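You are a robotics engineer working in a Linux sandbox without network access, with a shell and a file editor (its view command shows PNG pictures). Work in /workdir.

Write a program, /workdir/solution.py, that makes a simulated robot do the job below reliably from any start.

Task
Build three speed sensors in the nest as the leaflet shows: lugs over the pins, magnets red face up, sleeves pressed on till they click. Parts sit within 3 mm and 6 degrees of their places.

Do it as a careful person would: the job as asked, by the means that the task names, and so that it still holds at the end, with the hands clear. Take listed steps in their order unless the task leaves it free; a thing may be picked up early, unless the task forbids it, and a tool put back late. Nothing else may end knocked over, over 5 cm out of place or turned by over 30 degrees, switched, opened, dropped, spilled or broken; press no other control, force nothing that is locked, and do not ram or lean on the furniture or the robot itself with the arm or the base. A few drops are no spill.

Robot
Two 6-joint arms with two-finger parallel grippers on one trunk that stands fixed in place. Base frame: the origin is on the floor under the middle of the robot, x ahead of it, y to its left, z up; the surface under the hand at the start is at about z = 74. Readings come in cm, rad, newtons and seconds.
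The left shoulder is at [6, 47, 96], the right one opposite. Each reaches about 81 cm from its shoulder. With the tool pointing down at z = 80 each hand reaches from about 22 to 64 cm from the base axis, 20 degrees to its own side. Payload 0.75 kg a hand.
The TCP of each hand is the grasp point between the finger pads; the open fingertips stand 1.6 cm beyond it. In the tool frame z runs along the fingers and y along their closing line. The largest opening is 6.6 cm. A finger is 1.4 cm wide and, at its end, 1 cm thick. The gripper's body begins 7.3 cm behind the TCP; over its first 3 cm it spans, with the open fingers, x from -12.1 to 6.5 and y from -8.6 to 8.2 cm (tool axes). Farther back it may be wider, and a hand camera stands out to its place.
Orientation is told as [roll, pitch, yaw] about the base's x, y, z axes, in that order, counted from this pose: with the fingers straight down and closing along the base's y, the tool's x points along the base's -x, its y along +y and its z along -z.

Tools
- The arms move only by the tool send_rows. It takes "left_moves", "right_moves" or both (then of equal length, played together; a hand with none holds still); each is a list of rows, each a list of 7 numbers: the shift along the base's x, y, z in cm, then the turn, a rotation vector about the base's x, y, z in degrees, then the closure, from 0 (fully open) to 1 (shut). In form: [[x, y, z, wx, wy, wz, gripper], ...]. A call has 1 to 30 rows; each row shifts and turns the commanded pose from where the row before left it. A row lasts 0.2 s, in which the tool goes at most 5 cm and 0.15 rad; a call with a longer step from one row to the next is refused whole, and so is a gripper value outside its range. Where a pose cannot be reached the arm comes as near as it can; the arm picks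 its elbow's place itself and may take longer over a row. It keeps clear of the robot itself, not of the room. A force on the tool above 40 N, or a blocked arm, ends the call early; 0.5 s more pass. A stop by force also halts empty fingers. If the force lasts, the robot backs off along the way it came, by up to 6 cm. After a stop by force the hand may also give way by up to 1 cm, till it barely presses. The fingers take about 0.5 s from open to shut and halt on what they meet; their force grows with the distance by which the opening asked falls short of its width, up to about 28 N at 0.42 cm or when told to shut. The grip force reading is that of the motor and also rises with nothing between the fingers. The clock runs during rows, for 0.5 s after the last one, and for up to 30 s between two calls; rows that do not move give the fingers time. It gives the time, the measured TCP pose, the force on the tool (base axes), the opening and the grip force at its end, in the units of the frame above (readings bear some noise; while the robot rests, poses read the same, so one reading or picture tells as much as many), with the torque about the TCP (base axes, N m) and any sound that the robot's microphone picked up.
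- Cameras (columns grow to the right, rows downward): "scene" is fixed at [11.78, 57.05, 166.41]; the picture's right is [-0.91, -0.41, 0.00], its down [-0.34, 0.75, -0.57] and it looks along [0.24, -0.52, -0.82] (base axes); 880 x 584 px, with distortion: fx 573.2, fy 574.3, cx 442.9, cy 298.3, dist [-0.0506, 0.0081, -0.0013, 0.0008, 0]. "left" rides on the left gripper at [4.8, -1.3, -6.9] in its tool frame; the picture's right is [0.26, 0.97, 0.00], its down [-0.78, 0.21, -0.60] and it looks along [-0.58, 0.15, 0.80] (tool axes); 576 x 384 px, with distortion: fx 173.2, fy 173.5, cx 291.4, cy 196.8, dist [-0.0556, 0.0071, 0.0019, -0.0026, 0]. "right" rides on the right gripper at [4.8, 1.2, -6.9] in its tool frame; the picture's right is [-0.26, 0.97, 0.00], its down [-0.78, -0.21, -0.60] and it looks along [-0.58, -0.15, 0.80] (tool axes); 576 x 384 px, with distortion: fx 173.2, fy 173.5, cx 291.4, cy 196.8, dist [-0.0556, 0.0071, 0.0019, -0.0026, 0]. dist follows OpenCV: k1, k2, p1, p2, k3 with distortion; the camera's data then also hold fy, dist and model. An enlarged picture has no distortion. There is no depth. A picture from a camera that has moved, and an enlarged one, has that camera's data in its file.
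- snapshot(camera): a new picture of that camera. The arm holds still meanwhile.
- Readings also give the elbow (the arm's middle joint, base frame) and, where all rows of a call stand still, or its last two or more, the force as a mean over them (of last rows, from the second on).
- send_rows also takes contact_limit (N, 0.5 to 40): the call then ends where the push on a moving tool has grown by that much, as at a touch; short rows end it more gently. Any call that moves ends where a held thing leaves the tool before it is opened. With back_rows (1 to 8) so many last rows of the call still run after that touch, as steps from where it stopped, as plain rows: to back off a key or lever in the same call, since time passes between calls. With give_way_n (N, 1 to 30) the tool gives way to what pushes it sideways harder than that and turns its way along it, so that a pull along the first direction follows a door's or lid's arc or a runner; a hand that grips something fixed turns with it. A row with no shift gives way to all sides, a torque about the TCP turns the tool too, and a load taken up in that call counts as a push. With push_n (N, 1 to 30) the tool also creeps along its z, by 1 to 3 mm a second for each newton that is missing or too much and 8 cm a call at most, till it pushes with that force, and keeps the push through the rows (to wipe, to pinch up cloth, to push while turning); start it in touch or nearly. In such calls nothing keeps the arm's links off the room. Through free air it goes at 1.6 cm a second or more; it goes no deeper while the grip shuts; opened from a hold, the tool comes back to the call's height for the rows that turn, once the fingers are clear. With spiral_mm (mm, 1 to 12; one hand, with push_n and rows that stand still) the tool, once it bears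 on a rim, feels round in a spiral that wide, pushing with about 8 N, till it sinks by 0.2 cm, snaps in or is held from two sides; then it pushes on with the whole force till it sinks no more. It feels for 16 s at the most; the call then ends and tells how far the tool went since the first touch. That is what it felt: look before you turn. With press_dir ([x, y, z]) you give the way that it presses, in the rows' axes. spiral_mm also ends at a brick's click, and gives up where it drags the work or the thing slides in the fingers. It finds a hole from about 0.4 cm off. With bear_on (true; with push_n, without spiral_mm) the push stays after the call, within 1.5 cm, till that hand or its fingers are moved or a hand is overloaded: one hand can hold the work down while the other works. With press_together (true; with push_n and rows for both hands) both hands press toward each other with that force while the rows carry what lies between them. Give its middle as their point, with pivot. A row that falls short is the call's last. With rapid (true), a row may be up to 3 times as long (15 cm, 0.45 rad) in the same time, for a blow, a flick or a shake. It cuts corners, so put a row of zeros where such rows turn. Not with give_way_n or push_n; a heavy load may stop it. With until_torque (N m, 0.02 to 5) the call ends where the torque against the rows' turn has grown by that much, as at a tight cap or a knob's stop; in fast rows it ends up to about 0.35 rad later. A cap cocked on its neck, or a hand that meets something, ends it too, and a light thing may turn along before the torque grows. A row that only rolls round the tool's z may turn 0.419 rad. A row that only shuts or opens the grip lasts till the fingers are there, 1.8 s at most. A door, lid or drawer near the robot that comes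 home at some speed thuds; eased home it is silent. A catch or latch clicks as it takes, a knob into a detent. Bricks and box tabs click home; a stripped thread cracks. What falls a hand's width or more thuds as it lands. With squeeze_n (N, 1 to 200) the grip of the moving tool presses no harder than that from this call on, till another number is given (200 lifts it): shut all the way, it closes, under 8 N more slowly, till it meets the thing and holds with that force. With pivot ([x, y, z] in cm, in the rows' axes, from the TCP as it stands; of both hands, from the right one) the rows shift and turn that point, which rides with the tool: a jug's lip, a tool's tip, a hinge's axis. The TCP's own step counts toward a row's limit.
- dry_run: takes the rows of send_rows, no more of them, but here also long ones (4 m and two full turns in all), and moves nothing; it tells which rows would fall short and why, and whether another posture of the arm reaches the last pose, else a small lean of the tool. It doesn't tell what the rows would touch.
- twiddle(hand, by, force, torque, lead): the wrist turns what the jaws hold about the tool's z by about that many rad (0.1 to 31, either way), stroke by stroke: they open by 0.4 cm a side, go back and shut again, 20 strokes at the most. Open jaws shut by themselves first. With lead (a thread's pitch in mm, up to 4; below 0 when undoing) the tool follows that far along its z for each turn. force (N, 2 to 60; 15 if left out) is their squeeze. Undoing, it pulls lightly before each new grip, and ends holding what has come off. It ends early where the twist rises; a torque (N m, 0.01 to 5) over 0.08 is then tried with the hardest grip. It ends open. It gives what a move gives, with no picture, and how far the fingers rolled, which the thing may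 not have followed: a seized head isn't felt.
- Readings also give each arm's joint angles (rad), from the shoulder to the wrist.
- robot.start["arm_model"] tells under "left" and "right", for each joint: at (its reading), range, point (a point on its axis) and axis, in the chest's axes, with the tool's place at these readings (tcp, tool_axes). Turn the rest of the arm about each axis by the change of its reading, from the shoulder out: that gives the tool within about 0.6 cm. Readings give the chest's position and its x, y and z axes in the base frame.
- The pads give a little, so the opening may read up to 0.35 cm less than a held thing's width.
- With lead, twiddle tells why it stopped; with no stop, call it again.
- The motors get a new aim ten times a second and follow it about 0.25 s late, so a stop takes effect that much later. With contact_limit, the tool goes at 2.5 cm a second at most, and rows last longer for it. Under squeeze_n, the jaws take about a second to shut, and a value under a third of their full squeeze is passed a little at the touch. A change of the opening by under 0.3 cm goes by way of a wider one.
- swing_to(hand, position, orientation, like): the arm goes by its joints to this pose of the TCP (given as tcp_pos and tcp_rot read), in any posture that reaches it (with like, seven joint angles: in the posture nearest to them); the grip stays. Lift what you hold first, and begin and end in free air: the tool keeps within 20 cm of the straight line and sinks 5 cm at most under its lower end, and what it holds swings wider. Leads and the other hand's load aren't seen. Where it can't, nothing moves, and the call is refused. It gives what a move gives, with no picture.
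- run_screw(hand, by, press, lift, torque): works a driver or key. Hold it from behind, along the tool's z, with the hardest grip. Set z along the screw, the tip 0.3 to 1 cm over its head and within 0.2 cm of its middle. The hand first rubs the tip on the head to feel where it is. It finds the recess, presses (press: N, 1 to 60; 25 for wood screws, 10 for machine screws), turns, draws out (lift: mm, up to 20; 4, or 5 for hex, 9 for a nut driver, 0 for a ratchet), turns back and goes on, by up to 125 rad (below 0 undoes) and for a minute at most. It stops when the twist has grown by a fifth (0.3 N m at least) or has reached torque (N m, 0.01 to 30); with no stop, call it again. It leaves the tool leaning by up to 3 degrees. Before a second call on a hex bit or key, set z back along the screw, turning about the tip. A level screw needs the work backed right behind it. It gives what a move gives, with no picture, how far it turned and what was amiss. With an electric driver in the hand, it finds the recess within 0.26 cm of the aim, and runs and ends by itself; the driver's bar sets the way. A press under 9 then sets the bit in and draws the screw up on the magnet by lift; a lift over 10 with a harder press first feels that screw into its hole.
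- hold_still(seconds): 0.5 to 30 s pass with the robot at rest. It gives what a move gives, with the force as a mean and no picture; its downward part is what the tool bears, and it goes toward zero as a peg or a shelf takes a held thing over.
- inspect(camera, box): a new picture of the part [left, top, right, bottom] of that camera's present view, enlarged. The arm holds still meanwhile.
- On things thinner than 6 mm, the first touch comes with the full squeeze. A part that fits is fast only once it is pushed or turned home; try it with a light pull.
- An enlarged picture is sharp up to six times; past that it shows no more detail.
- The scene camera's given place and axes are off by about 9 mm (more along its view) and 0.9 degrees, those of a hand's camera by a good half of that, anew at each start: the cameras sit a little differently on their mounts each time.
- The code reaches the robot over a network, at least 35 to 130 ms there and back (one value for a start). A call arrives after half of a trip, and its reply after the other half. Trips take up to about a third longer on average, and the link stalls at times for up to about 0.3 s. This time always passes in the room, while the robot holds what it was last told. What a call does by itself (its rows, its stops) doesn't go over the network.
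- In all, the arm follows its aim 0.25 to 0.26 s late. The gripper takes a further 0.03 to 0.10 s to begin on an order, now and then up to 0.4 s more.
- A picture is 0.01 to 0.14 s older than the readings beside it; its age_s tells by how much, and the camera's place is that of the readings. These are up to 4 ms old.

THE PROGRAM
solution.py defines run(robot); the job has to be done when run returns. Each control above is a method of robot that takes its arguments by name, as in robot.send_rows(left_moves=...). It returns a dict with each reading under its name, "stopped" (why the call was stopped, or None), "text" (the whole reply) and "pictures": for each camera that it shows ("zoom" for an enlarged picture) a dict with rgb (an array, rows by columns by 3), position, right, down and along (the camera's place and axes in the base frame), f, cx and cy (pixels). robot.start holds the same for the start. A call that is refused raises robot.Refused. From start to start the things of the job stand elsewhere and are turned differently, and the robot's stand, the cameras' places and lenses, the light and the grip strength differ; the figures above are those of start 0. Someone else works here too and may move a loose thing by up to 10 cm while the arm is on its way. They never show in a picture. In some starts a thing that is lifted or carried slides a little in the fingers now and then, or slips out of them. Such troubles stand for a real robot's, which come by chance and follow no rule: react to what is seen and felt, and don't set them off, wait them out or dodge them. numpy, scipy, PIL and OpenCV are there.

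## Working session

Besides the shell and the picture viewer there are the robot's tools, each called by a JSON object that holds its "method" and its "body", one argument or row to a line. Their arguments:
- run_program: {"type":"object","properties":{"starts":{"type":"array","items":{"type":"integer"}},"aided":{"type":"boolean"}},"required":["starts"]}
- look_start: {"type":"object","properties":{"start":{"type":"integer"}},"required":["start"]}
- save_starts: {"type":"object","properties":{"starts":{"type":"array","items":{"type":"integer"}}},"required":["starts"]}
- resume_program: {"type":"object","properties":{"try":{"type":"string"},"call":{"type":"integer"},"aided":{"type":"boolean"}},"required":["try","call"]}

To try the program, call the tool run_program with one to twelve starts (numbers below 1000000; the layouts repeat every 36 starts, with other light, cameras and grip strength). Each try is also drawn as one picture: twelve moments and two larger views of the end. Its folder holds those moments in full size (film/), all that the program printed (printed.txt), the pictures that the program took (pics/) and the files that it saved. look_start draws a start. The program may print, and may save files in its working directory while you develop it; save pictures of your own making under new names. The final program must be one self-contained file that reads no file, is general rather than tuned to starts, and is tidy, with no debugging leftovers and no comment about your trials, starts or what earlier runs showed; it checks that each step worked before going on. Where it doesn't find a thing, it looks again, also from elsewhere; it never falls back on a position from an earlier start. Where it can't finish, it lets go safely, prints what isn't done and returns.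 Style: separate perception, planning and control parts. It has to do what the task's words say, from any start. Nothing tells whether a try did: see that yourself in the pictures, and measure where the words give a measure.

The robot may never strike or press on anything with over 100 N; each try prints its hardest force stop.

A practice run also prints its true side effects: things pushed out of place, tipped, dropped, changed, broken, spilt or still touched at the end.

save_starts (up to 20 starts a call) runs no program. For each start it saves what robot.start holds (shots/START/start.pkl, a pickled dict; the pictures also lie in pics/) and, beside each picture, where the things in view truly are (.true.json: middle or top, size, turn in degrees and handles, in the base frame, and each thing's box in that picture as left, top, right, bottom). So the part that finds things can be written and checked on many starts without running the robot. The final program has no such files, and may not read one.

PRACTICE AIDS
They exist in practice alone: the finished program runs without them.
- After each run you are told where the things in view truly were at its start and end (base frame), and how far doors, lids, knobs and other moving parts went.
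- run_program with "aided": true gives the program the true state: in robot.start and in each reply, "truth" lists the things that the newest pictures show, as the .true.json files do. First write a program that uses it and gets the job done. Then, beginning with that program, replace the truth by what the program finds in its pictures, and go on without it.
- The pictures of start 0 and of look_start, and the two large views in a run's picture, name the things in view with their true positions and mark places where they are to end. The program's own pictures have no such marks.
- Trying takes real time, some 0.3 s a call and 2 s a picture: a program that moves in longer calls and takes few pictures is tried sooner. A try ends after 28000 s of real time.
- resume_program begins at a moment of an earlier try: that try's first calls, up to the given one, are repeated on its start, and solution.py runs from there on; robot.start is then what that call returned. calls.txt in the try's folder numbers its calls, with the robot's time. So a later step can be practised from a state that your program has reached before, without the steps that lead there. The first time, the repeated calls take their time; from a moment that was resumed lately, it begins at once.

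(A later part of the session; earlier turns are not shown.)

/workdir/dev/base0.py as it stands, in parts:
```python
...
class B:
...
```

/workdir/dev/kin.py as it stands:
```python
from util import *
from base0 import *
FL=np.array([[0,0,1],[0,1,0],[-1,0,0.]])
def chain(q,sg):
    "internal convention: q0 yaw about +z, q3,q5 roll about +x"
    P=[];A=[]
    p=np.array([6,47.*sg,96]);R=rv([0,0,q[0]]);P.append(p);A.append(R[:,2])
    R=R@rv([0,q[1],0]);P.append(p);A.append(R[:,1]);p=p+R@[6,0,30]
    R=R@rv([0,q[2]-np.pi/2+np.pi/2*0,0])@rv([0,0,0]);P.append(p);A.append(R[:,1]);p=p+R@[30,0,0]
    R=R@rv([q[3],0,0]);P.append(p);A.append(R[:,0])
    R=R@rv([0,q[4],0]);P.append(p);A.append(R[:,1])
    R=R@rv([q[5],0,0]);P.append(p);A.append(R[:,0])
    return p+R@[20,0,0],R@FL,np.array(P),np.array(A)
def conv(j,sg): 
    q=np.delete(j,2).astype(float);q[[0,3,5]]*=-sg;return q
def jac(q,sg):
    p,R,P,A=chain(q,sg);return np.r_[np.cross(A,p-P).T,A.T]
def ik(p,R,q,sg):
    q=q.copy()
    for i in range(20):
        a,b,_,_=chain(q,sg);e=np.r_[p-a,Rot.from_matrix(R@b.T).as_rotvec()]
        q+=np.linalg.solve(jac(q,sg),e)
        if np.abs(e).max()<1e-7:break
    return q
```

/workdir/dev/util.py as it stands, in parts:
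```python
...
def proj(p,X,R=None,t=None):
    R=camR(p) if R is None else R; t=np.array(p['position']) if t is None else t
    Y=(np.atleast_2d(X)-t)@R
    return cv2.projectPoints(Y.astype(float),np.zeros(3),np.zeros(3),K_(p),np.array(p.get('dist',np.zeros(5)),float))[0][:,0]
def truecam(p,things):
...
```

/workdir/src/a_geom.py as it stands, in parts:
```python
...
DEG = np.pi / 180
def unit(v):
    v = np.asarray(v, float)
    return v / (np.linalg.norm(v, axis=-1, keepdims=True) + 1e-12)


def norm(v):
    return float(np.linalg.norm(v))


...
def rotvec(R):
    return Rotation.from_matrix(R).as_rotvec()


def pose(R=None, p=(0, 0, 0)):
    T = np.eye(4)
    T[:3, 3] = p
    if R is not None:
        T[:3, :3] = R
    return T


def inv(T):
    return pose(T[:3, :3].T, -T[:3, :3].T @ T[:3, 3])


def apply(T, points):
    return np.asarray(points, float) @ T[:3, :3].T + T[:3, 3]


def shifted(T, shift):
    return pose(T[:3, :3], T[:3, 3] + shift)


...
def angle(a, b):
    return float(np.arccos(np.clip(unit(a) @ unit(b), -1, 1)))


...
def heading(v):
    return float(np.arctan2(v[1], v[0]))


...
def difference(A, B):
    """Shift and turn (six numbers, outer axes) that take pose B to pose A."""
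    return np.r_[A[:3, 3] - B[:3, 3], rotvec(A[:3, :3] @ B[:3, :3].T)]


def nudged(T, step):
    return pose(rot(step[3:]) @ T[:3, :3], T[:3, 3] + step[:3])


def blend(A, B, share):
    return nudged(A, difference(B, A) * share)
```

View /tmp/m.png

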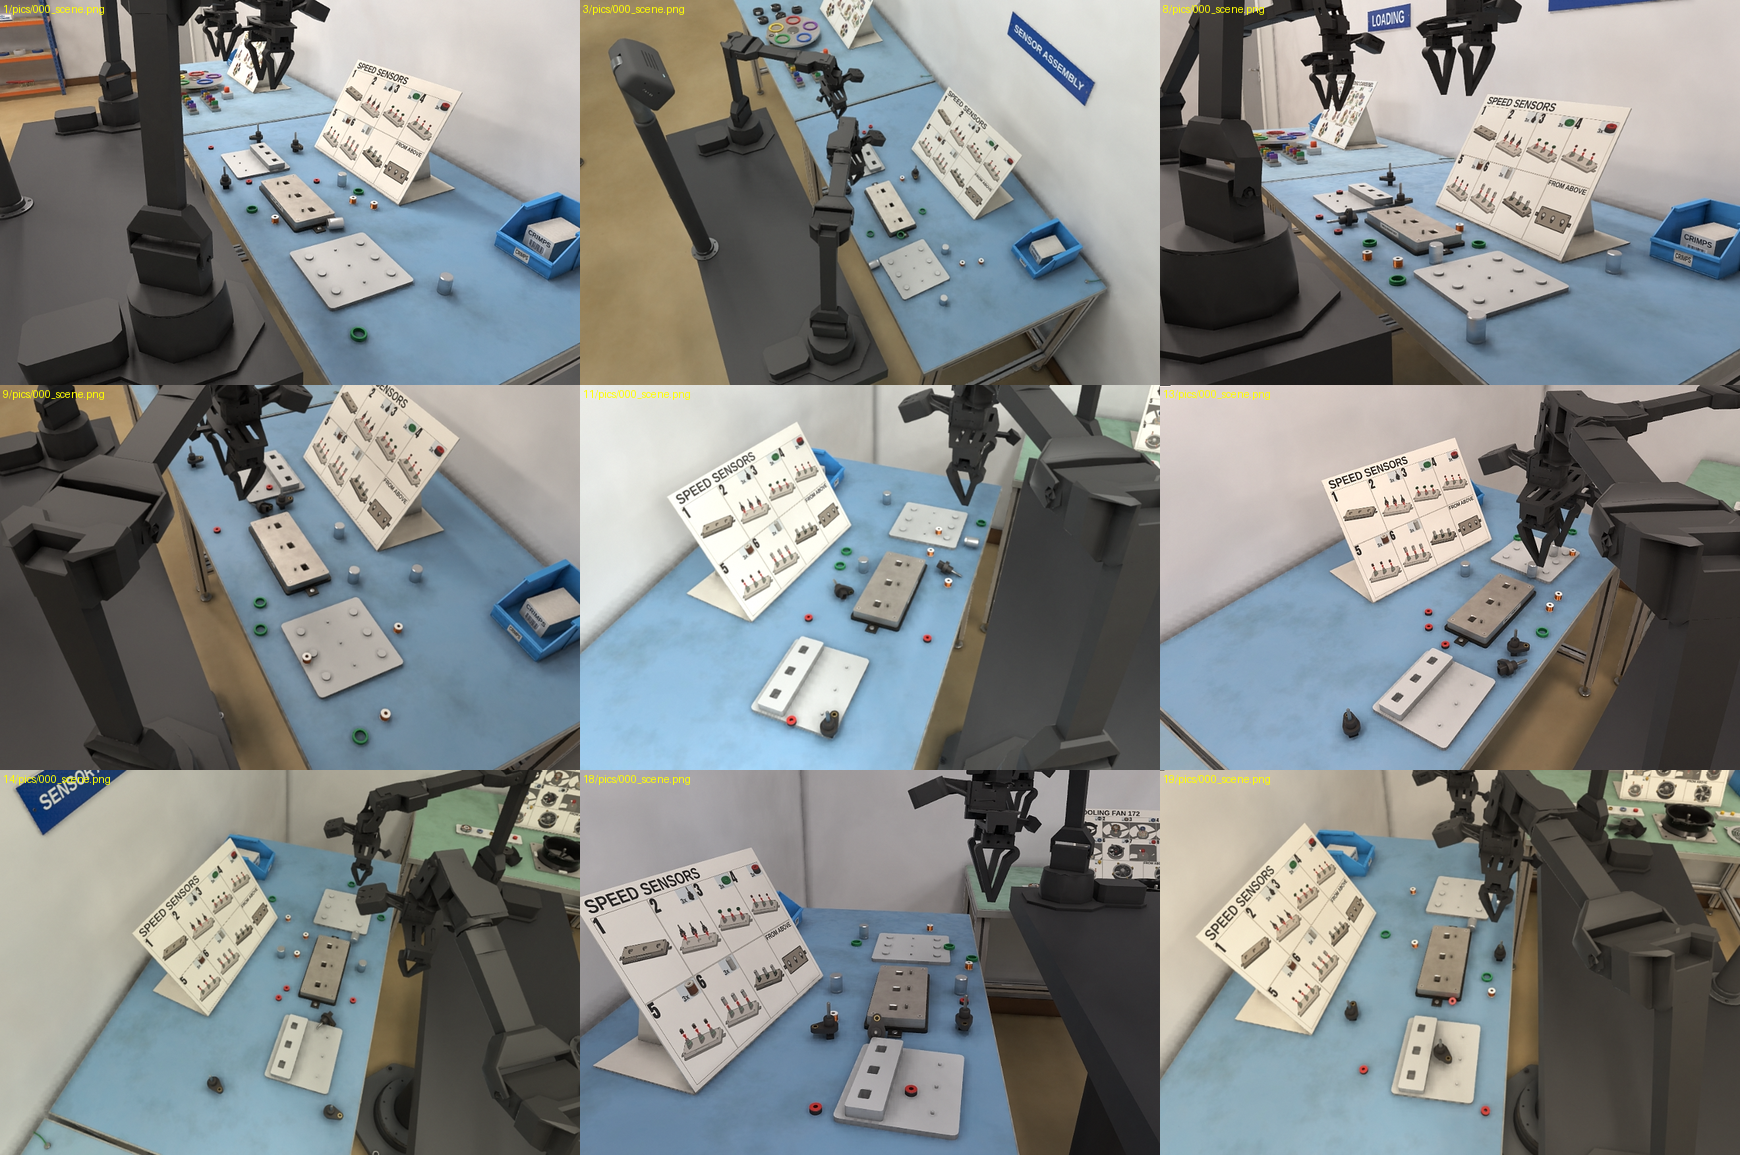

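```bash
cd /workdir; cat > src/b_kin.py <<'E'


# ======================================================================================
# KINEMATICS
# ======================================================================================

UPPER_ARM, FOREARM, HAND = np.hypot(6.0, 30.0), 30.0, 20.0
ARM_BEND = np.arctan2(30.0, 6.0)
FLANGE = np.array([[0, 0, 1], [0, 1, 0], [-1, 0, 0.0]])
DOWN = np.diag([-1.0, 1.0, -1.0])
JOINT_LOW = np.array([-2.6, -1.5, 0.42, -2.6, 0.22, -2.95])     # clear of stops and singular postures
JOINT_HIGH = np.array([2.6, 1.15, 2.9, 2.6, 2.12, 2.95])


def spin(axis, angles):
    """Rotation matrices about the x, y or z axis (0, 1, 2), for any array of angles."""
    angles = np.asarray(angles, float)
    R = np.zeros(angles.shape + (3, 3))
    i, j = (axis + 1) % 3, (axis + 2) % 3
    R[..., axis, axis] = 1
    R[..., i, i] = R[..., j, j] = np.cos(angles)
    R[..., j, i] = np.sin(angles)
    R[..., i, j] = -np.sin(angles)
    return R


def tool_axes(azimuth, lean=0.0):
    """The tool pointing down, hand camera away from `azimuth`, fingers leaning towards it."""
    return spin(2, azimuth) @ spin(1, -np.asarray(lean)) @ DOWN


def forward(shoulder, q):
    """Tool poses for joint angles q (..., 6)."""
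    upper = spin(2, q[..., 0]) @ spin(1, q[..., 1])
    fore = upper @ spin(1, q[..., 2] - np.pi / 2)
    hand = fore @ spin(0, q[..., 3]) @ spin(1, q[..., 4]) @ spin(0, q[..., 5])
    T = np.zeros(q.shape[:-1] + (4, 4))
    T[..., :3, :3] = hand @ FLANGE
    T[..., :3, 3] = shoulder + upper @ [6.0, 0, 30] + FOREARM * fore[..., 0] + HAND * hand[..., 0]
    T[..., 3, 3] = 1
    return T


def inverse(shoulder, T):
    """Joint angles, elbow up, for tool poses T (..., 4, 4); out of reach the arm is stretched."""
    w = T[..., :3, 3] - HAND * T[..., :3, 2] - shoulder
    span = np.linalg.norm(w, axis=-1)
    rise = np.arcsin(w[..., 2] / span)
    spread = (UPPER_ARM ** 2 - FOREARM ** 2) / span
    q0 = np.arctan2(w[..., 1], w[..., 0])
    q1 = ARM_BEND - rise - np.arccos(np.clip((span + spread) / (2 * UPPER_ARM), -1, 1))
    slope = np.arccos(np.clip((span - spread) / (2 * FOREARM), -1, 1)) - rise
    M = np.swapaxes(spin(2, q0) @ spin(1, slope), -1, -2) @ T[..., :3, :3] @ FLANGE.T
    return np.stack([q0, q1, np.pi / 2 + slope - q1, np.arctan2(M[..., 1, 0], -M[..., 2, 0]),
                     np.arccos(np.clip(M[..., 0, 0], -1, 1)),
                     np.arctan2(M[..., 0, 1], M[..., 0, 2])], -1)


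def joint_room(q):
    """How far (rad) the joints are inside their comfortable ranges; below 0 outside."""
    return np.minimum(q - JOINT_LOW, JOINT_HIGH - q).min(-1)
E
cat > dev/exp_base.py <<'E'

import pickle
np.set_printoptions(precision=3,suppress=True,linewidth=170)
class X:
    "experiment helper"
    def __init__(s,robot):
        s.robot=robot;s.r=robot.start;s.log=[];s.sh={'left':np.array([6,47.,96]),'right':np.array([6,-47.,96])}
        s.aim={h:shifted(s.T(h),[0,0,.9]) for h in s.sh};s.g={h:0. for h in s.sh};s.rec('start',s.r);s.truth={}
    def T(s,h): return pose(Rotation.from_euler('xyz',s.r[h+'_tcp_rot']).as_matrix()@DOWN,s.r[h+'_tcp_pos'])
    def q(s,h): return inverse(s.sh[h],s.T(h))
    def rec(s,kind,r):
        d={a:b for a,b in r.items() if a not in('pictures','text')}
        d['pictures']={c:{a:(b if a!='rgb' else b.shape) for a,b in p.items()} for c,p in r['pictures'].items()}
        s.log.append((kind,dict(s.aim),d))
    def rows(s,h,Ts,**kw):
        R=[]
        for T in Ts:
            d=difference(T,s.aim[h]);R.append(list(d[:3])+list(d[3:]/DEG)+[s.g[h]]);s.aim[h]=T
        for i in range(0,len(R),30): s.r=s.robot.send_rows(**{h+'_moves':R[i:i+30]},**kw)
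        if s.r['stopped']: print('STOP',s.r['stopped'])
        s.rec('move',s.r)
    def go(s,h,T,hold=1):
        a,b=inverse(s.sh[h],s.aim[h]),inverse(s.sh[h],T)
        if joint_room(b)<0: print('unreachable',T[:3,3]);return False
        for n in range(1,200):
            Ts=forward(s.sh[h],a+(b-a)*np.linspace(0,1,n+1)[:,None]);D=np.array([difference(u,v) for u,v in zip(Ts[1:],Ts)])
            if np.linalg.norm(D[:,:3],axis=1).max()<4 and np.linalg.norm(D[:,3:],axis=1).max()<.14: break
        s.rows(h,list(Ts[1:])+[T]*hold);return True
    def snap(s,c):
        r=s.robot.snapshot(camera=c);s.rec('snap',r);s.log[-1][2]['rgb']=r['pictures'][c]['rgb'];return r
    def zoom(s,c,box):
        r=s.robot.inspect(camera=c,box=[float(b) for b in box]);s.rec('zoom_'+c,r);s.log[-1][2]['rgb']=r['pictures']['zoom']['rgb'];return r
    def save(s): pickle.dump(s.log,open('log.pkl','wb'))
E
cat > /tmp/e.py <<'E'
def run(robot):
    x=X(robot);h='left'
    for P,az,lean in (([42,4.,86],-50,10),([48,-3,86],-50,25)):
        T=pose(tool_axes(az*DEG,lean*DEG),P);x.go(h,T)
        q=inverse(x.sh[h],T)
        f=lambda a:' '.join(f'{v:6.2f}' for v in a)
        for name,dq,fr in (('A',[.015,-.05,0,.02,.03,.03],[.5,1,1,.6,.3,.1,0,0]),('B',[.015,-.05,0,.02,.03,.03],[1,1,.5,0])):
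            back=forward(x.sh[h],q+np.array(dq))
            for k in range(14):
                off=np.array([[0,0,0]]*3+[[.03*i,0,0] for i in range(1,5)]+[[.12,-.03*i,0] for i in range(1,5)]+[[.12,-.12,-.2*i] for i in range(1,4)])[k]
                x.rows(h,[shifted(blend(T,back,a),off) for a in fr])
                d=difference(x.T(h),shifted(T,off));print(name,f(off*10),'|',f(d[:3]*10),'|',f(d[3:]*1e3))
    x.save()
E
cat src/a_geom.py src/b_kin.py dev/exp_base.py /tmp/e.py > solution.py
python3 - <<'E'
exec(open('/workdir/solution.py').read())
sh=np.array([6,47.,96]);q=np.random.uniform(JOINT_LOW,JOINT_HIGH,(1000,6));q[:,1]=np.random.uniform(0,1,1000);q[:,2]=np.random.uniform(.5,2,1000)
print(np.abs(inverse(sh,forward(sh,q))-q).max());print(forward(sh,np.array([-.948,.494,1.026,0,1.635,-.944])))
E
```

```text
7.66053886991358e-15
[[ -1.      0.004  -0.008  34.699]
 [  0.004   1.      0.011   7.037]
 [  0.008   0.011  -1.    101.093]
 [  0.      0.      0.      1.   ]]
```

{"method": "run_program", "body": {
  "starts": [0]
}}

```text
start 0: the program ran to its end; ended at 105 s after 58 calls; force stops 0; side effects: none; picture: runs/009_start0/film.png
truly, at the start (base frame, cm): sensor head middle [56.1, 39.6, 77.2], turned 117.0 degrees; seal ring middle [57.5, -6.5, 74.4], turned -167.0 degrees; ring magnet middle [47.3, 41.6, 74.4], turned -155.0 degrees; copper coil middle [27.1, -39.4, 74.8], turned 85.0 degrees; sensor head middle [55.7, 15.2, 77.2], turned 30.0 degrees; seal ring middle [30.2, -13.0, 74.4], turned -173.0 degrees; ring magnet middle [48.5, -5.2, 74.4], turned 179.0 degrees; copper coil middle [52.8, 7.5, 74.8], turned -8.0 degrees; sensor head middle [27.9, 39.0, 77.2], turned 88.0 degrees; seal ring middle [29.7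, -1.5, 74.4], turned 157.0 degrees; ring magnet middle [32.6, 27.5, 75.2], turned 139.0 degrees; copper coil middle [55.1, -1.3, 74.8], turned -89.0 degrees; sensor sleeve middle [26.8, -22.1, 75.8], turned 98.0 degrees; sensor sleeve middle [37.8, -12.9, 75.8], turned -88.0 degrees; sensor sleeve middle [50.0, -9.7, 75.8], turned -36.0 degrees; coil kit board middle [39.5, -25.5, 74.6], turned -90.0 degrees
truly, at the end (base frame, cm): sensor head middle [56.1, 39.6, 77.2], turned 117.0 degrees; seal ring middle [57.5, -6.5, 74.4], turned -167.0 degrees; ring magnet middle [47.3, 41.6, 74.4], turned -155.0 degrees; copper coil middle [27.1, -39.4, 74.8], turned 85.0 degrees; sensor head middle [55.7, 15.2, 77.2], turned 30.0 degrees; seal ring middle [30.2, -13.0, 74.4], turned -173.0 degrees; ring magnet middle [48.5, -5.2, 74.4], turned 179.0 degrees; copper coil middle [52.8, 7.5, 74.8], turned -8.0 degrees; sensor head middle [27.9, 39.0, 77.2], turned 88.0 degrees; seal ring middle [29.7, -1.5, 74.4], turned 157.0 degrees; ring magnet middle [32.6, 27.5, 75.2], turned 139.0 degrees; copper coil middle [55.1, -1.3, 74.8], turned -89.0 degrees; sensor sleeve middle [26.8, -22.1, 75.8], turned 98.0 degrees; sensor sleeve middle [37.8, -12.9, 75.8], turned -88.0 degrees; sensor sleeve middle [50.0, -9.7, 75.8], turned -36.0 degrees; leaflet middle [73.2, 0.0, 87.3], turned -90.0 degrees
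9   9.83  -1.14
B   1.20   0.00   0.00 |   0.40   5.50  -6.20 |  -4.47  15.53  -5.89
B   1.20  -0.30   0.00 |   0.90   5.30  -6.40 |  -5.12  16.28  -4.06
B   1.20  -0.60   0.00 |   1.40   3.00  -4.00 |  -9.87   3.30  -6.92
B   1.20  -0.90   0.00 |   2.70   3.60  -3.30 |  -8.98   5.33  -5.09
B   1.20  -1.20   0.00 |   0.80   5.20  -6.20 |  -1.04  14.55  -5.37
B   1.20  -1.20  -2.00 |   1.50   3.80  -4.30 |  -8.95  13.06  -4.10
B   1.20  -1.20  -4.00 |   0.20   3.80  -5.60 |  -4.86  19.07  -3.39
B   1.20  -1.20  -6.00 |   1.00   2.50  -4.80 | -10.48  11.78  -4.12
A   0.00   0.00   0.00 |   0.10   3.00  -6.90 |  -8.18  18.02  -7.16
A   0.00   0.00   0.00 |   1.00   4.10  -8.70 |  -4.03  13.17 -13.22
A   0.00   0.00   0.00 |   1.20   3.20  -7.40 |  -0.18  11.67 -11.53
A   0.30   0.00   0.00 |   1.70   2.60  -7.70 |  -9.77   6.00 -12.43
A   0.60   0.00   0.00 |   0.30   4.00  -9.20 |  -7.42  18.67  -7.15
A   0.90   0.00   0.00 |  -0.30   3.80  -8.30 |  -4.32  16.53  -5.46
A   1.20   0.00   0.00 |   0.60   4.00  -8.70 |  -4.05  13.17 -11.22
A   1.20  -0.30   0.00 |  -0.40   5.20  -9.70 |   3.06  15.58  -9.92
A   1.20  -0.60   0.00 |  -0.30   4.50  -8.30 |  -0.60  13.70  -8.36
A   1.20  -0.90   0.00 |   0.90   3.60  -7.40 |  -7.89   9.95  -9.25
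A   1.20  -1.20   0.00 |   0.10   3.30  -8.70 |  -2.88  11.78 -10.38
A   1.20  -1.20  -2.00 |  -0.30   3.00  -8.30 |  -6.63  19.32  -9.14
A   1.20  -1.20  -4.00 |   0.90   4.70  -7.20 |  -0.18  11.67 -11.53
A   1.20  -1.20  -6.00 |   1.60   4.10  -8.80 |  -2.87  11.78 -12.38
B   0.00   0.00   0.00 |   0.50   4.90 -10.50 |  -0.02  13.01  -7.94
B   0.00   0.00   0.00 |  -0.70   4.70  -9.70 |   3.25  16.92 -10.33
B   0.00   0.00   0.00 |   1.00   4.00  -7.00 |  -4.41  10.50 -12.39
B   0.30   0.00   0.00 |   0.80   4.60  -7.00 | -11.55  12.79 -12.37
B   0.60   0.00   0.00 |   1.70   3.50  -4.80 |  -7.89   9.94  -8.25
B   0.90   0.00   0.00 |   0.60   4.10  -6.60 |  -3.48  12.47  -8.80
B   1.20   0.00   0.00 |   1.00   4.20  -5.20 |  -4.79   7.81  -9.56
B   1.20  -0.30   0.00 |   0.90   4.10  -8.10 |   1.17  11.61 -11.10
B   1.20  -0.60   0.00 |   0.40   3.40  -8.60 |   4.24  14.18 -11.09
B   1.20  -0.90   0.00 |   1.00   4.30 -10.70 |   0.93  14.99  -8.35
B   1.20  -1.20   0.00 |   0.00   3.80  -6.20 |  -2.54  14.45  -8.21
B   1.20  -1.20  -2.00 |   0.30   3.60  -6.40 |  -0.77  12.37  -9.95
B   1.20  -1.20  -4.00 |   1.90   3.10  -4.60 |  -8.24   7.28 -11.42
B   1.20  -1.20  -6.00 |   0.00   5.20  -6.30 |  -2.18  17.13  -8.03
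```

```bash
cd /workdir; cat > /tmp/e.py <<'E'
def run(robot):
    x=X(robot);h='left'
    T=pose(tool_axes(-50*DEG,15*DEG),[44,2.,86]);x.go(h,T);q0=x.q(h);T0=x.T(h)
    f=lambda a:' '.join(f'{v:5.1f}' for v in a)
    def show(n): print(n,f((x.T(h)-T0)[:3,3]*10),'|',f((x.q(h)-q0)*1e3),'|',f(x.r['left_wrist_force']))
    for i in range(7): x.rows(h,[T]);show('still')
    for i in range(4): x.r=robot.hold_still(seconds=.5);show('hold ')
    for i in range(4): x.rows(h,[T]*10);show('st10 ')
    for i in range(7): T=shifted(T,[0,0,1e-4]);x.rows(h,[T]);show('tiny ')
    for i in range(6):
        Ts=[shifted(T,[0,0,-.03*k]) for k in range(1,11)];T=Ts[-1];x.rows(h,Ts);show('slow ')
    for i in range(6):
        T=shifted(T,[0,0,-.3]);x.rows(h,[T]);show('one  ')
    for i in range(6):
        T=shifted(T,[0,0,-.3]);x.rows(h,[T],contact_limit=20);show('clim ')
    for i in range(6):
        x.rows(h,[shifted(x.aim[h],[1,1,2])]);x.r=robot.swing_to(hand=h,position=[44,2,86],orientation=list(Rotation.from_matrix(T[:3,:3]@DOWN).as_euler('xyz')));show('swing')
    print(x.r['text'][:400])
E
cat src/a_geom.py src/b_kin.py dev/exp_base.py /tmp/e.py > solution.py
```

```text
(no output)
```

{"method": "run_program", "body": {
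  "starts": [0]
}}

```text
start 0: the program ran to its end; ended at 64 s after 53 calls; force stops 0; side effects: none; picture: runs/010_start0/film.png
truly, at the start (base frame, cm): sensor head middle [56.1, 39.6, 77.2], turned 117.0 degrees; seal ring middle [57.5, -6.5, 74.4], turned -167.0 degrees; ring magnet middle [47.3, 41.6, 74.4], turned -155.0 degrees; copper coil middle [27.1, -39.4, 74.8], turned 85.0 degrees; sensor head middle [55.7, 15.2, 77.2], turned 30.0 degrees; seal ring middle [30.2, -13.0, 74.4], turned -173.0 degrees; ring magnet middle [48.5, -5.2, 74.4], turned 179.0 degrees; copper coil middle [52.8, 7.5, 74.8], turned -8.0 degrees; sensor head middle [27.9, 39.0, 77.2], turned 88.0 degrees; seal ring middle [29.7, -1.5, 74.4], turned 157.0 degrees; ring magnet middle [32.6, 27.5, 75.2], turned 139.0 degrees; copper coil middle [55.1, -1.3, 74.8], turned -89.0 degrees; sensor sleeve middle [26.8, -22.1, 75.8], turned 98.0 degrees; sensor sleeve middle [37.8, -12.9, 75.8], turned -88.0 degrees; sensor sleeve middle [50.0, -9.7, 75.8], turned -36.0 degrees; coil kit board middle [39.5, -25.5, 74.6], turned -90.0 degrees
truly, at the end (base frame, cm): sensor head middle [56.1, 39.6, 77.2], turned 117.0 degrees; seal ring middle [57.5, -6.5, 74.4], turned -167.0 degrees; ring magnet middle [47.3, 41.6, 74.4], turned -155.0 degrees; copper coil middle [27.1, -39.4, 74.8], turned 85.0 degrees; sensor head middle [55.7, 15.2, 77.2], turned 30.0 degrees; seal ring middle [30.2, -13.0, 74.4], turned -173.0 degrees; ring magnet middle [48.5, -5.2, 74.4], turned 179.0 degrees; copper coil middle [52.8, 7.5, 74.8], turned -8.0 degrees; sensor head middle [27.9, 39.0, 77.2], turned 88.0 degrees; seal ring middle [29.7, -1.5, 74.4], turned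 157.0 degrees; ring magnet middle [32.6, 27.5, 75.2], turned 139.0 degrees; copper coil middle [55.1, -1.3, 74.8], turned -89.0 degrees; sensor sleeve middle [26.8, -22.1, 75.8], turned 98.0 degrees; sensor sleeve middle [37.8, -12.9, 75.8], turned -88.0 degrees; sensor sleeve middle [50.0, -9.7, 75.8], turned -36.0 degrees; leaflet middle [73.2, 0.0, 87.3], turned -90.0 degrees
   4.4  -2.5  -4.6   1.8 |  -2.1   2.7   1.1
tiny    0.1   1.4  -5.0 |   2.4   6.4   4.5  -2.5  -4.8   1.8 |  -2.0   1.9   1.6
slow    0.0   1.7  -6.4 |   2.0   6.3   9.8  -0.7 -11.1  -1.3 |   4.3  -5.6   2.9
slow    0.1   1.6  -7.9 |   1.5   8.7  10.4   1.2 -14.1  -0.9 |   4.3  -4.9   3.1
slow    0.4   1.4  -9.1 |   2.1   8.9  15.0  -0.3 -22.9   0.6 |  -2.1   1.9   4.0
slow    1.1   0.9 -10.9 |   2.1  12.4  15.3   0.8 -29.7   0.2 |   0.5  -0.6   4.9
slow    1.1   0.7 -13.3 |   1.8  16.1  16.7   0.8 -34.9   0.0 |   1.1  -1.2   4.6
slow    1.4   0.6 -16.7 |   2.2  21.7  18.2   0.6 -41.9   0.5 |   1.3  -1.5   3.9
one     1.4   0.4 -19.4 |   2.3  24.7  22.6  -0.8 -51.2   1.6 |   2.2  -1.9   4.2
one     1.8   0.1 -22.4 |   2.5  30.6  21.9  -1.0 -56.5   2.0 |   1.9  -1.8   5.0
one     2.0  -0.2 -25.2 |   2.4  35.9  21.8  -1.0 -61.7   2.0 |   1.5  -1.5   4.4
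one     1.7   0.2 -28.8 |   2.5  39.2  28.4  -1.2 -71.5   2.4 |   1.6  -1.2   5.2
one     1.8   0.1 -31.3 |   2.3  43.3  29.4  -0.6 -76.7  -0.0 |   2.0  -2.3   5.3
one     1.4   0.9 -34.1 |   2.7  44.2  37.7  -0.8 -86.0   0.7 |   2.6  -1.9   5.1
clim    1.4   0.8 -37.5 |   2.6  49.6  39.7  -0.9 -93.2   0.8 |   1.2  -2.8   4.4
clim    1.0   1.1 -42.0 |   2.4  57.8  39.1  -0.9 -95.9   0.6 |  -3.5   4.0   3.7
clim    1.4   0.8 -44.0 |   2.8  60.8  41.0  -1.8 -103.8   3.6 |   2.8  -2.3   4.6
clim    1.6   0.6 -47.0 |   2.8  65.3  43.6  -2.0 -112.9   3.9 |   1.4  -2.2   4.5
clim    1.4   0.5 -49.4 |   2.4  68.9  45.3  -2.0 -118.2   3.6 |   2.3  -3.8   4.7
clim    1.5   0.5 -52.3 |   2.6  73.8  46.3  -2.1 -124.1   3.9 |   3.0  -3.6   5.1
swing  -2.6   7.1 -31.6 |   0.5  54.9  -2.2  14.0   6.2  -5.0 |   0.4   0.7  -6.8
swing   0.9   3.1 -11.6 |   0.3  27.6 -16.4  15.0  17.6  -5.8 |   6.5  -7.7   1.1
swing   1.3   2.7 -10.2 |   0.4  25.2 -16.1  14.9  15.7  -5.7 |   6.5  -7.6   1.5
swing   1.0   2.8 -10.3 |   0.1  25.0 -15.5  15.0  16.3  -6.0 |   7.2  -7.9   1.6
swing   1.2   2.2  -9.5 |   0.0  25.6 -19.3  13.8  18.5  -5.5 |   5.6  -5.9   2.3
swing   1.2   3.3  -9.8 |   1.3  24.1 -15.7  13.5  18.5  -4.0 |   2.9  -3.1   2.0
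clock: 64.0
left_tcp_pos: [43.88, 2.4, 84.72]
left_tcp_rot: [-0.004, -0.236, -0.873]
left_wrist_force: [2.9, -3.1, 2.0]
left_moment: [0.16, 0.3, -0.01]
left_width: 6.59
left_finger_force: 0.1
left_joint angles: [0.866, 0.777, 0.0, 1.101, 0.005, 1.028, -0.01]
left_elbow: [22.3, 27.87, 113.5]
right_tcp_pos: [31.14, -16.95, 106.72]
right_tcp_rot: [-0.007, 0.007, 0.0]
right_wrist_force: [0.7, -0.4, -0
```

```bash
cd /workdir; head -24 runs/010_start0/printed.txt
```

```text
still   0.0   0.1  -0.3 |   0.1   0.1   0.9  -0.1  -1.0   0.2 |  -1.0   0.5   4.2
still   0.0   0.2  -0.5 |   0.2   0.0   1.7  -0.1  -1.7   0.3 |  -1.1   0.3   4.0
still   0.1   0.2  -0.9 |   0.4   0.8   1.7  -0.2  -2.5   0.5 |  -1.6   0.2   4.2
still   0.1   0.3  -1.1 |   0.5   0.7   2.5  -0.2  -3.2   0.7 |  -1.1   1.0   3.8
still   0.1   0.4  -1.4 |   0.4   1.4   2.0   0.5  -2.5  -1.7 |  -2.1   2.0   3.9
still  -0.1   0.6  -1.6 |   0.4   0.6   4.3   0.4  -3.9  -1.7 |  -2.2   1.4   3.5
still   0.0   0.6  -1.8 |   0.5   1.1   4.1   0.4  -4.2  -1.6 |  -1.5   1.7   3.1
hold    0.0   0.7  -2.0 |   0.7   1.0   4.9   0.4  -4.9  -1.4 |  -2.2   2.2   4.0
hold    0.2   0.8  -2.3 |   1.1   1.6   4.9   0.2  -5.5  -0.9 |  -2.0   2.1   3.3
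hold    0.2   0.9  -2.6 |   1.2   3.1   2.8   0.2  -2.9  -0.9 |  -2.3   1.6   3.5
hold    0.2   0.9  -2.8 |   1.2   3.3   3.1   0.2  -3.4  -0.9 |  -1.6   1.8   3.7
st10    0.0   1.0  -3.2 |   1.0   3.0   5.1   0.3  -5.1  -1.0 |  -3.2   3.9   1.8
st10    0.0   1.1  -3.5 |   1.1   3.1   6.0   0.2  -6.0  -0.8 |  -2.3   3.6   2.0
st10    0.1   1.2  -4.0 |   1.4   4.3   5.2   0.1  -5.5  -0.6 |  -3.1   3.2   1.7
st10    0.1   1.3  -4.3 |   1.5   4.4   6.1   0.1  -6.5  -0.4 |  -2.7   3.1   1.8
tiny    0.1   1.3  -4.4 |   1.5   4.5   6.2   0.1  -6.7  -0.4 |  -2.3   3.1   1.8
tiny    0.1   1.3  -4.5 |   1.5   4.7   6.3   0.1  -7.0  -0.4 |  -2.6   2.6   2.1
tiny    0.2   1.3  -4.6 |   1.7   5.0   5.9   0.0  -7.0  -0.2 |  -2.7   3.6   1.9
tiny    0.2   1.4  -4.7 |   1.8   4.9   6.6  -0.0  -7.5  -0.1 |  -2.4   2.3   1.6
tiny    0.2   1.4  -4.8 |   1.8   5.0   6.7  -0.0  -7.7  -0.1 |  -2.0   3.2   1.5
tiny    0.1   1.4  -4.9 |   2.4   6.3   4.4  -2.5  -4.6   1.8 |  -2.1   2.7   1.1
tiny    0.1   1.4  -5.0 |   2.4   6.4   4.5  -2.5  -4.8   1.8 |  -2.0   1.9   1.6
slow    0.0   1.7  -6.4 |   2.0   6.3   9.8  -0.7 -11.1  -1.3 |   4.3  -5.6   2.9
slow    0.1   1.6  -7.9 |   1.5   8.7  10.4   1.2 -14.1  -0.9 |   4.3  -4.9   3.1
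```

```bash
cd /workdir/dev; cat n5.py; python3 -c "
import pickle;print({k:round(float(v),3) for k,v in pickle.load(open('nestD.pkl','rb')).items()})
log=pickle.load(open('../runs/006_start0/log.pkl','rb'))
for k,c,d in log:
    if k=='zoom_left': print(d['pictures']);break
print(log[0][2]['pictures']['left']);print(log[0][2]['left_tcp_pos'],log[0][2]['left_tcp_rot'])
"; cat ../runs/006_start0/pics/005_zoom.json | tr -d ' \n'
```

```text
from vis0 import *
from kin import chain,conv,ik,jac,rot_of
for s in (5,12):
    O=[a for a in pickle.load(open(f'cal3_{s}.pkl','rb')) if 32<=a[6]<87 and a[0]=='left']
    _,q0,_,H0,Cr0,C0,*_=O[0];X=inv(C0)@(C0@inv(Cr0)@H0)
    Ht0=C0@X;J=jac(q0,1);qc0=ik(*O[0][8],q0,1)
    print(s,q0)
    for k,(h,q,dq,H,Cr,C,i,sc,cmd,rd) in enumerate(O):
        if s==12 and k%2: continue
        qt=np.linalg.solve(J,difference(C@X,Ht0));qc=ik(*cmd,q0,1)-qc0
        f=lambda a:' '.join(f'{b*1e3:5.1f}' for b in a)
        print(f'{qc[1]*1e3:4.0f} |',f(q-q0),'|',f(qt),'|',np.round((difference(C@X,Ht0)-difference(H,H0))[:3],2),np.round((Cr@inv(Cr0)@H0)[:3,3]-H[:3,3],2))
{'hx': 4.998, 'hy': 11.25, 'r': 0.579, 'px': 0.802, 'phx': 0.841, 'phy': 1.036, 'pr': 0.3, 'sp': 7.5, 'sx': 3.997, 'sy': 10.2, 'sr': 0.421, 'sz': 0.076, 'pin': 2.292, 'pinr': 0.22, 'pinh': 0.757, 'tipr': 0.199, 'ihx': 0.69, 'ihy': 0.893, 'iz': 0.182, 'H': 2.5, 'bx': 5.477, 'by': 11.702, 'bz': 1.544, 'br': 0.8}
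{'zoom': {'position': array([38.95,  8.08, 94.6 ]), 'right': array([ 0.111 ,  0.9936, -0.0172]), 'down': array([ 0.6071, -0.0541,  0.7928]), 'along': array([ 0.7868, -0.0985, -0.6093]), 'f': 213.6, 'cx': 395.5, 'cy': 271.2, 'age_s': 0.036, 'rgb': (384, 576, 3)}}
{'position': array([ 29.94,   5.79, 108.23]), 'right': array([-0.256 ,  0.9666,  0.0128]), 'down': array([0.7799, 0.1986, 0.5936]), 'along': array([ 0.5713,  0.1619, -0.8046]), 'f': 173.2, 'cx': 291.4, 'cy': 196.8, 'fy': 173.5, 'dist': array([-0.0556,  0.0071,  0.0019, -0.0026,  0.    ]), 'model': 'radial', 'age_s': 0.048, 'rgb': (384, 576, 3)}
[34.72, 7.12, 101.19] [0.01, 0.007, -0.002]
{"position":[38.95,8.08,94.6],"right":[0.111,0.9936,-0.0172],"down":[0.6071,-0.0541,0.7928],"along":[0.7868,-0.0985,-0.6093],"f":213.6,"cx":395.5,"cy":271.2,"age_s":0.036}
```

```bash
cd /workdir/dev; export OMP_NUM_THREADS=1; cat n4.py; timeout 250 python3 n4.py 2>&1 | tail -30
```

```text
from vis0 import *
from kin import chain,conv,ik,jac,rot_of
def grav(q,sg):
    p,R,P,A=chain(q,sg);z=np.array([0,0,-1.])
    coms=[(P[1]+P[2])/2,(P[2]+P[4])/2,P[4]+R[:,2]*10]
    out=np.zeros((3,6))
    for k,(c,n) in enumerate(zip(coms,(2,4,6))):
        for j in range(n): out[k,j]=np.cross(c-P[j],z)@A[j]/30
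    return out.sum(0)
if __name__=='__main__':
  for s in (5,12,16):
    O=pickle.load(open(f'cal3_{s}.pkl','rb'))
    for h,sg in(('left',1),('right',-1)):
        o=[a for a in O if a[0]==h and not 33<=a[6]<86 and a[7]>.65]
        for name,use in(('joints',[0]),('+grav',[0,1]),('+backlash',[0,1,2]),('+tcprot',[0,1,2,3]),('+scale',[0,1,2,4])):
            def res(x):
                r=[]
                for _,q,dq,H,Cr,C,*_ in o:
                    d=x[:6]+(1 in use)*x[6:12]*grav(q,sg)+(2 in use)*x[12:18]*np.sign(dq)+(4 in use)*x[30:36]*(q-[-.6*sg,.5,1.2,0,1,0])
                    p,R=chain(q+d,sg)[:2]
                    if 3 in use: R=rot(x[27:30])@R
                    Cp=pose(R,p)@nudged(inv(H)@Cr,x[18:24]);Cp[:3,3]+=x[24:27]
                    e=difference(C,Cp);tcp=H[:3,3]-Cr[:3,3]
                    r.append(np.r_[e[:3],e[3:]*20])
                return np.r_[np.ravel(r),x*.02]
            r=least_squares(res,np.zeros(36),loss='soft_l1',f_scale=.1);e=r.fun[:-36].reshape(-1,6);x=r.x
            print(s,h,len(o),name,'res',1.48*np.median(np.abs(e),0)*[1,1,1,2.86,2.86,2.86])
            if name=='+backlash': print('    off',np.round(x[:6]*1e3),'grav',np.round(x[6:12]*1e3),'bl',np.round(x[12:18]*1e3,1),'mount',np.round(x[18:21],2),np.round(x[21:24]/DEG,1),'nest',np.round(x[24:27],2))
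```

```bash
cd /workdir/dev; export OMP_NUM_THREADS=1; cat > n6.py <<'E'
from vis0 import *
exec(open('../src/b_kin.py').read())
import time
def load(sh,q,com):
    h=forward(sh,q[...,None,:]+np.r_[np.zeros((1,6)),np.eye(6)*1e-4])[...,2,:]@com
    return (h[...,:1]-h[...,1:])/1e-4
def diffs(A,B): return np.c_[A[:,:3,3]-B[:,:3,3],rotvec(A[:,:3,:3]@np.swapaxes(B[:,:3,:3],1,2))]
for s in (5,12,16):
    O=pickle.load(open(f'cal3_{s}.pkl','rb'))
    for h,sg in(('left',1),('right',-1)):
        o=[a for a in O if a[0]==h and not 33<=a[6]<86 and a[7]>.65];sh=np.array([6,47.*sg,96])
        H=np.array([a[3] for a in o]);C=np.array([a[5] for a in o]);M=np.mean([inv(a[3])@a[4] for a in o],0);u,_,v=np.linalg.svd(M[:3,:3]);M[:3,:3]=u@v
        q=inverse(sh,np.array([a[4] for a in o])@inv(M));dq=np.sign([a[2] for a in o])
        if s==5: print(M, 'q range',q.min(0),q.max(0))
        for name,com,bl in(('none',None,0),('grav',[-2,0,-10,1],0),('grav+bl',[-2,0,-10,1],1)):
            L=load(sh,q,np.array(com))/[30,30,30,10,10,2] if com else 0*q
            def res(x):
                Cp=forward(sh,q+x[:6]+x[6:12]*L+bl*x[22:28]*dq)@nudged(M,x[12:18]);Cp=pose(spin(2,x[21]*0),x[18:21])@Cp
                return np.r_[(diffs(C,Cp)*[1,1,1,20,20,20]).ravel(),x*.02]
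            t=time.time();r=least_squares(res,np.zeros(28),loss='soft_l1',f_scale=.1,max_nfev=15,x_scale='jac');e=r.fun[:-28].reshape(-1,6);x=r.x
            print(s,h,len(o),name,'res',1.48*np.median(np.abs(e),0)*[1,1,1,2.86,2.86,2.86],'off',np.round(x[:6]*1e3),'g',np.round(x[6:12]*1e3),np.round(x[22:]*1e3,1) if bl else np.round(x[18:21],2))
E
timeout 100 python3 n6.py
```

```text
[[ 0.256 -0.776 -0.577  4.794]
 [ 0.967  0.205  0.153 -1.264]
 [-0.    -0.597  0.802 -6.994]
 [ 0.     0.     0.     1.   ]] q range [-1.267  0.082  0.641 -0.651  0.813 -2.533] [-0.273  0.938  1.896  0.579  1.687  2.693]
5 left 31 none res [0.055 0.05  0.096 0.192 0.222 0.097] off [ 24.  -3.  -2. -69. -23.  25.] g [ 0.  0.  0.  0. -0. -0.] [-0.56  0.35 -0.27]
5 left 31 grav res [0.062 0.038 0.088 0.105 0.167 0.068] off [ 24.  13. -11. -68. -24.  18.] g [ 0. -7.  6. -8. -5. -2.] [-0.66  0.38 -0.15]
5 left 31 grav+bl res [0.057 0.042 0.094 0.109 0.159 0.083] off [ 24.  13. -11. -68. -24.  18.] g [ 0. -7.  5. -8. -5. -2.] [-0.3 -0.  -0.1 -0.1 -0.3  0.1]
[[-0.256 -0.776 -0.577  4.771]
 [ 0.967 -0.205 -0.153  1.275]
 [ 0.    -0.597  0.802 -6.947]
 [ 0.     0.     0.     1.   ]] q range [ 0.083  0.089  0.611 -0.656  0.511 -2.419] [1.185 0.837 1.937 0.68  1.588 2.753]
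5 right 32 none res [0.027 0.027 0.081 0.146 0.188 0.062] off [-17.  -1. -10.  71. -27.  31.] g [-0. -0. -0.  0.  0.  0.] [-0.67 -0.4  -0.32]
5 right 32 grav res [0.024 0.029 0.081 0.085 0.129 0.067] off [-17.   2. -10.  69. -27.  30.] g [ 0. -1. -1. -5. -4.  3.] [-0.69 -0.4  -0.35]
5 right 32 grav+bl res [0.028 0.031 0.084 0.082 0.121 0.056] off [-17.   3. -12.  70. -27.  29.] g [-0. -2.  1. -5. -5.  3.] [ 0.2  0.3  0.3 -0.1 -0.1  0.8]
12 left 33 none res [0.047 0.046 0.053 0.112 0.082 0.068] off [-5.  2. -5. 15. 30. 34.] g [-0.  0.  0. -0.  0. -0.] [ 0.46  0.01 -0.29]
12 left 33 grav res [0.04  0.042 0.052 0.094 0.068 0.063] off [-5.  9. -6. 15. 30. 29.] g [ 0. -2. -0. -4. -4.  1.] [ 0.41  0.02 -0.25]
12 left 33 grav+bl res [0.041 0.044 0.044 0.088 0.079 0.055] off [-5.  8. -3. 15. 30. 78.] g [-0. -2. -3. -4. -3.  1.] [ 0.1 -0.3 -0.4 -0.2 -0.2 -0.3]
12 right 32 none res [0.081 0.06  0.076 0.162 0.298 0.069] off [   3.    2.   -2.  -20.  -24. -150.] g [0. 0. 0. 0. 0. 0.] [-0.63  0.26 -0.16]
12 right 32 grav res [0.076 0.043 0.071 0.124 0.185 0.065] off [   4.   -4.   -3.  -22.  -24. -150.] g [-0.  3.  3. -6. -4.  3.] [-0.58  0.29 -0.28]
12 right 32 grav+bl res [0.072 0.04  0.067 0.118 0.201 0.08 ] off [   4.   -3.   -3.  -22.  -24. -122.] g [ 0.  2.  4. -6. -5.  3.] [ 0.2  0.5  0.  -0.3  0.5 -0.6]
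16 left 32 none res [0.039 0.042 0.044 0.109 0.091 0.06 ] off [-24.  -3.   4.  76.  -2. -49.] g [-0. -0.  0. -0.  0.  0.] [ 0.09 -0.25 -0.19]
16 left 32 grav res [0.04  0.043 0.043 0.103 0.089 0.068] off [-24.  -3.   5.  75.  -3. -49.] g [ 0.  0. -0.  2.  3. -0.] [ 0.09 -0.24 -0.17]
16 left 32 grav+bl res [0.039 0.042 0.037 0.12  0.083 0.074] off [-24.  -4.   5.  75.  -3. -49.] g [-0.  0. -0.  2.  2. -0.] [ 0.  -0.2 -0.2  0.1 -0.1  0.2]
16 right 32 none res [0.075 0.06  0.07  0.157 0.165 0.1  ] off [ -5.   1.  -4.  18. -48.  32.] g [ 0.  0. -0.  0. -0. -0.] [-1.02 -0.16 -0.02]
16 right 32 grav res [0.079 0.056 0.061 0.129 0.113 0.089] off [ -5.   5.  -1.  18. -47.  31.] g [ 0. -2. -5. -5. -3.  0.] [-1.04 -0.16 -0.06]
16 right 32 grav+bl res [0.071 0.051 0.065 0.122 0.122 0.1  ] off [ -5.   5.  -2.  18. -47.  31.] g [ 0. -2. -3. -4. -1.  0.] [ 0.5 -0.  -0.4  0.5  0.  -0.2]
```

```bash
cd /workdir; df -h . | tail -1; du -sh runs; cat > /tmp/e.py <<'E'
BODY=np.array([[x,y,z,1] for x,y,z in [(-12.1,3,-7.3),(-12.1,-3,-7.3),(6.5,3,-6.5),(6.5,-3,-6.5),(0,8.6,-7.3),(0,-8.6,-7.3),(.7,4.3,1.6),(-.7,-4.3,1.6),(.7,-4.3,1.6),(-.7,4.3,1.6)]])
def safe(T,z=82.5):
    P=(T@BODY.T).T;return (P[:,2]>z).all() and ((P[:,0]<56+(P[:,2]-74)*.5)|(np.abs(P[:,1])>38)).all() and P[:,0].min()>14
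def run(robot):
    x=X(robot);rng=np.random.default_rng(1)
    M={h:inv(x.T(h))@pose(np.array([robot.start['pictures'][h][k] for k in('right','down','along')]).T,robot.start['pictures'][h]['position']) for h in x.sh}
    tr=robot.start['truth'];tr=tr if isinstance(tr,list) else tr['things']
    NEST={(48.5,34.):(46.1,-8)}
    def park(h):
        sg=1 if h=='left' else -1
        x.go(h,shifted(x.aim[h],[0,0,max(0,96-x.aim[h][2,3])]));x.go(h,pose(tool_axes(0),[32,46*sg,104]))
    def zoom(h,P,half,tag):
        Y=apply(inv(x.T(h)@M[h]),P);c=robot.start['pictures'][h];u=Y[:2]/Y[2];u=u*(1-.05*u@u)*173.2+[c['cx'],c['cy']]
        r=min(max(half/Y[2]*173,32),190);u=np.clip(u,[1.5*r,r],[576-1.5*r,384-r])
        x.zoom(h,[u[0]-1.5*r,u[1]-r,u[0]+1.5*r,u[1]+r]);del x.log[-1][2]['rgb'];x.log[-1][2]['tag']=tag
    def views(h,P,n,D,half,tag,el=(40,85),lean=(-15,50),azr=150):
        C=[];rays=[]
        for i in range(3000):
            if len(C)>=n: break
            R=tool_axes(heading(P-x.sh[h])+rng.uniform(-azr,azr)*DEG,rng.uniform(*lean)*DEG)
            ray=R@unit([-np.tan(rng.uniform(4,18)*DEG),np.tan(rng.uniform(-28,28)*DEG),1])
            T=pose(R,P-ray*rng.uniform(*D)-R@M[h][:3,3]);q=inverse(x.sh[h],T)
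            if joint_room(q)>.1 and safe(T) and el[0]<np.degrees(np.arcsin(-ray[2]))<el[1] and all(angle(ray,r)>.5*(1-i/3000) for r in rays): C.append((q,T));rays.append(ray)
        while C:
            a=x.q(h);C.sort(key=lambda c:np.abs(c[0]-a).max());q,T=C.pop(0)
            if not all(safe(t,81.5) for t in forward(x.sh[h],a+(q-a)*np.linspace(0,1,20)[:,None])):
                x.go(h,shifted(x.aim[h],[-3,0,8]),0);x.go(h,shifted(T,[-3,0,8]),0)
            x.go(h,T);zoom(h,P,half,tag)
    b=[t for t in tr if 'board' in t['name']];print([t['name'] for t in tr])
    N=np.array(NESTS[min(NESTS,key=lambda k:min(norm(np.array(t['centre'][:2])-k) for t in tr if t['tilt']>5))])
    for h,o,sg in(('left','right',1),('right','left',-1)):
        park(o)
        views(h,N+[-.8,0,0],12,(22,32),11,'nest',(50,88),(-10,35),100)
        x.go(h,pose(tool_axes(0),[42,44*sg,86]))
        for g in(0,.2,.4,.6,.75):
            x.g[h]=g;x.rows(h,[x.aim[h]]*3);x.zoom(h,[180,110,390,250]);del x.log[-1][2]['rgb'];x.log[-1][2]['tag']='finger'
        x.g[h]=0;seen=set()
        for t in sorted(tr,key=lambda t:(t['tilt']<5,t['centre'][0])):
            if 'board' in t['name'] or t['name']=='leaflet' or t['centre'][1]*sg<0 or (t['name'] in seen and t['tilt']<5): continue
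            if t['tilt']<5: seen.add(t['name'])
            views(h,np.array(t['centre']),5,(14,19),4.2 if 'head' in t['name'] else 3,t)
        for X_ in(32,48,64):
            for Y_ in(8,26,44):
                views(h,np.array([X_,Y_*sg-3.,74]),1,(28,34),13,'survey',(50 if X_>60 else 65,90),(-10,35),50)
        x.go(h,pose(tool_axes(0,30*DEG),[42,14*sg,98]));x.snap(h);del x.log[-1][2]['rgb'];zoom(h,np.array([70,0,87.]),22,'leaflet')
    x.save()
NESTS={(34.8,2.7):(46.1,-8,76.3),(36.9,4.4):(41.1,-8,76.3),(33.9,-15.7):(41.1,-8,76.3),(48.3,12.7):(41.1,2,76.3),(41.3,5.3):(46.1,-8,76.3),(35.3,-30.7):(46.1,2,76.3)}
E
cat src/a_geom.py src/b_kin.py dev/exp_base.py /tmp/e.py > solution.py; cat > /tmp/t.py <<'E'
import sys;sys.path.insert(0,'/workdir/dev')
from util import *
from PIL import Image
T=[]
for s in (4,19,10,18,14,7):
    st=pickle.load(open(f'/workdir/shots/{s}/start.pkl','rb'));p=st['pictures']['scene']
    R,t=truecam(p,json.load(open(f'/workdir/shots/{s}/pics/000_scene.true.json'))['things'])[:2]
    xs=np.arange(85,20,-.2);ys=np.arange(30,-30,-.2);G=np.stack(np.meshgrid(xs,ys,indexing='ij'),-1).reshape(-1,2)
    uv=proj(p,np.c_[G,np.full(len(G),76.3)],R,t).reshape(len(xs),len(ys),2).astype(np.float32)
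    im=cv2.remap(p['rgb'],uv[...,0],uv[...,1],cv2.INTER_CUBIC);im[::25,::3]=(255,255,0);im[::3,::25]=(255,255,0);im[:,150]=(255,0,0);im[225]=(255,0,0);T.append(im)
Image.fromarray(np.hstack(T)).save('/tmp/m.png')
E
python3 /tmp/t.py
```

```text
/dev/vda        252G  2.2G   79G   3% /
633M	runs
```

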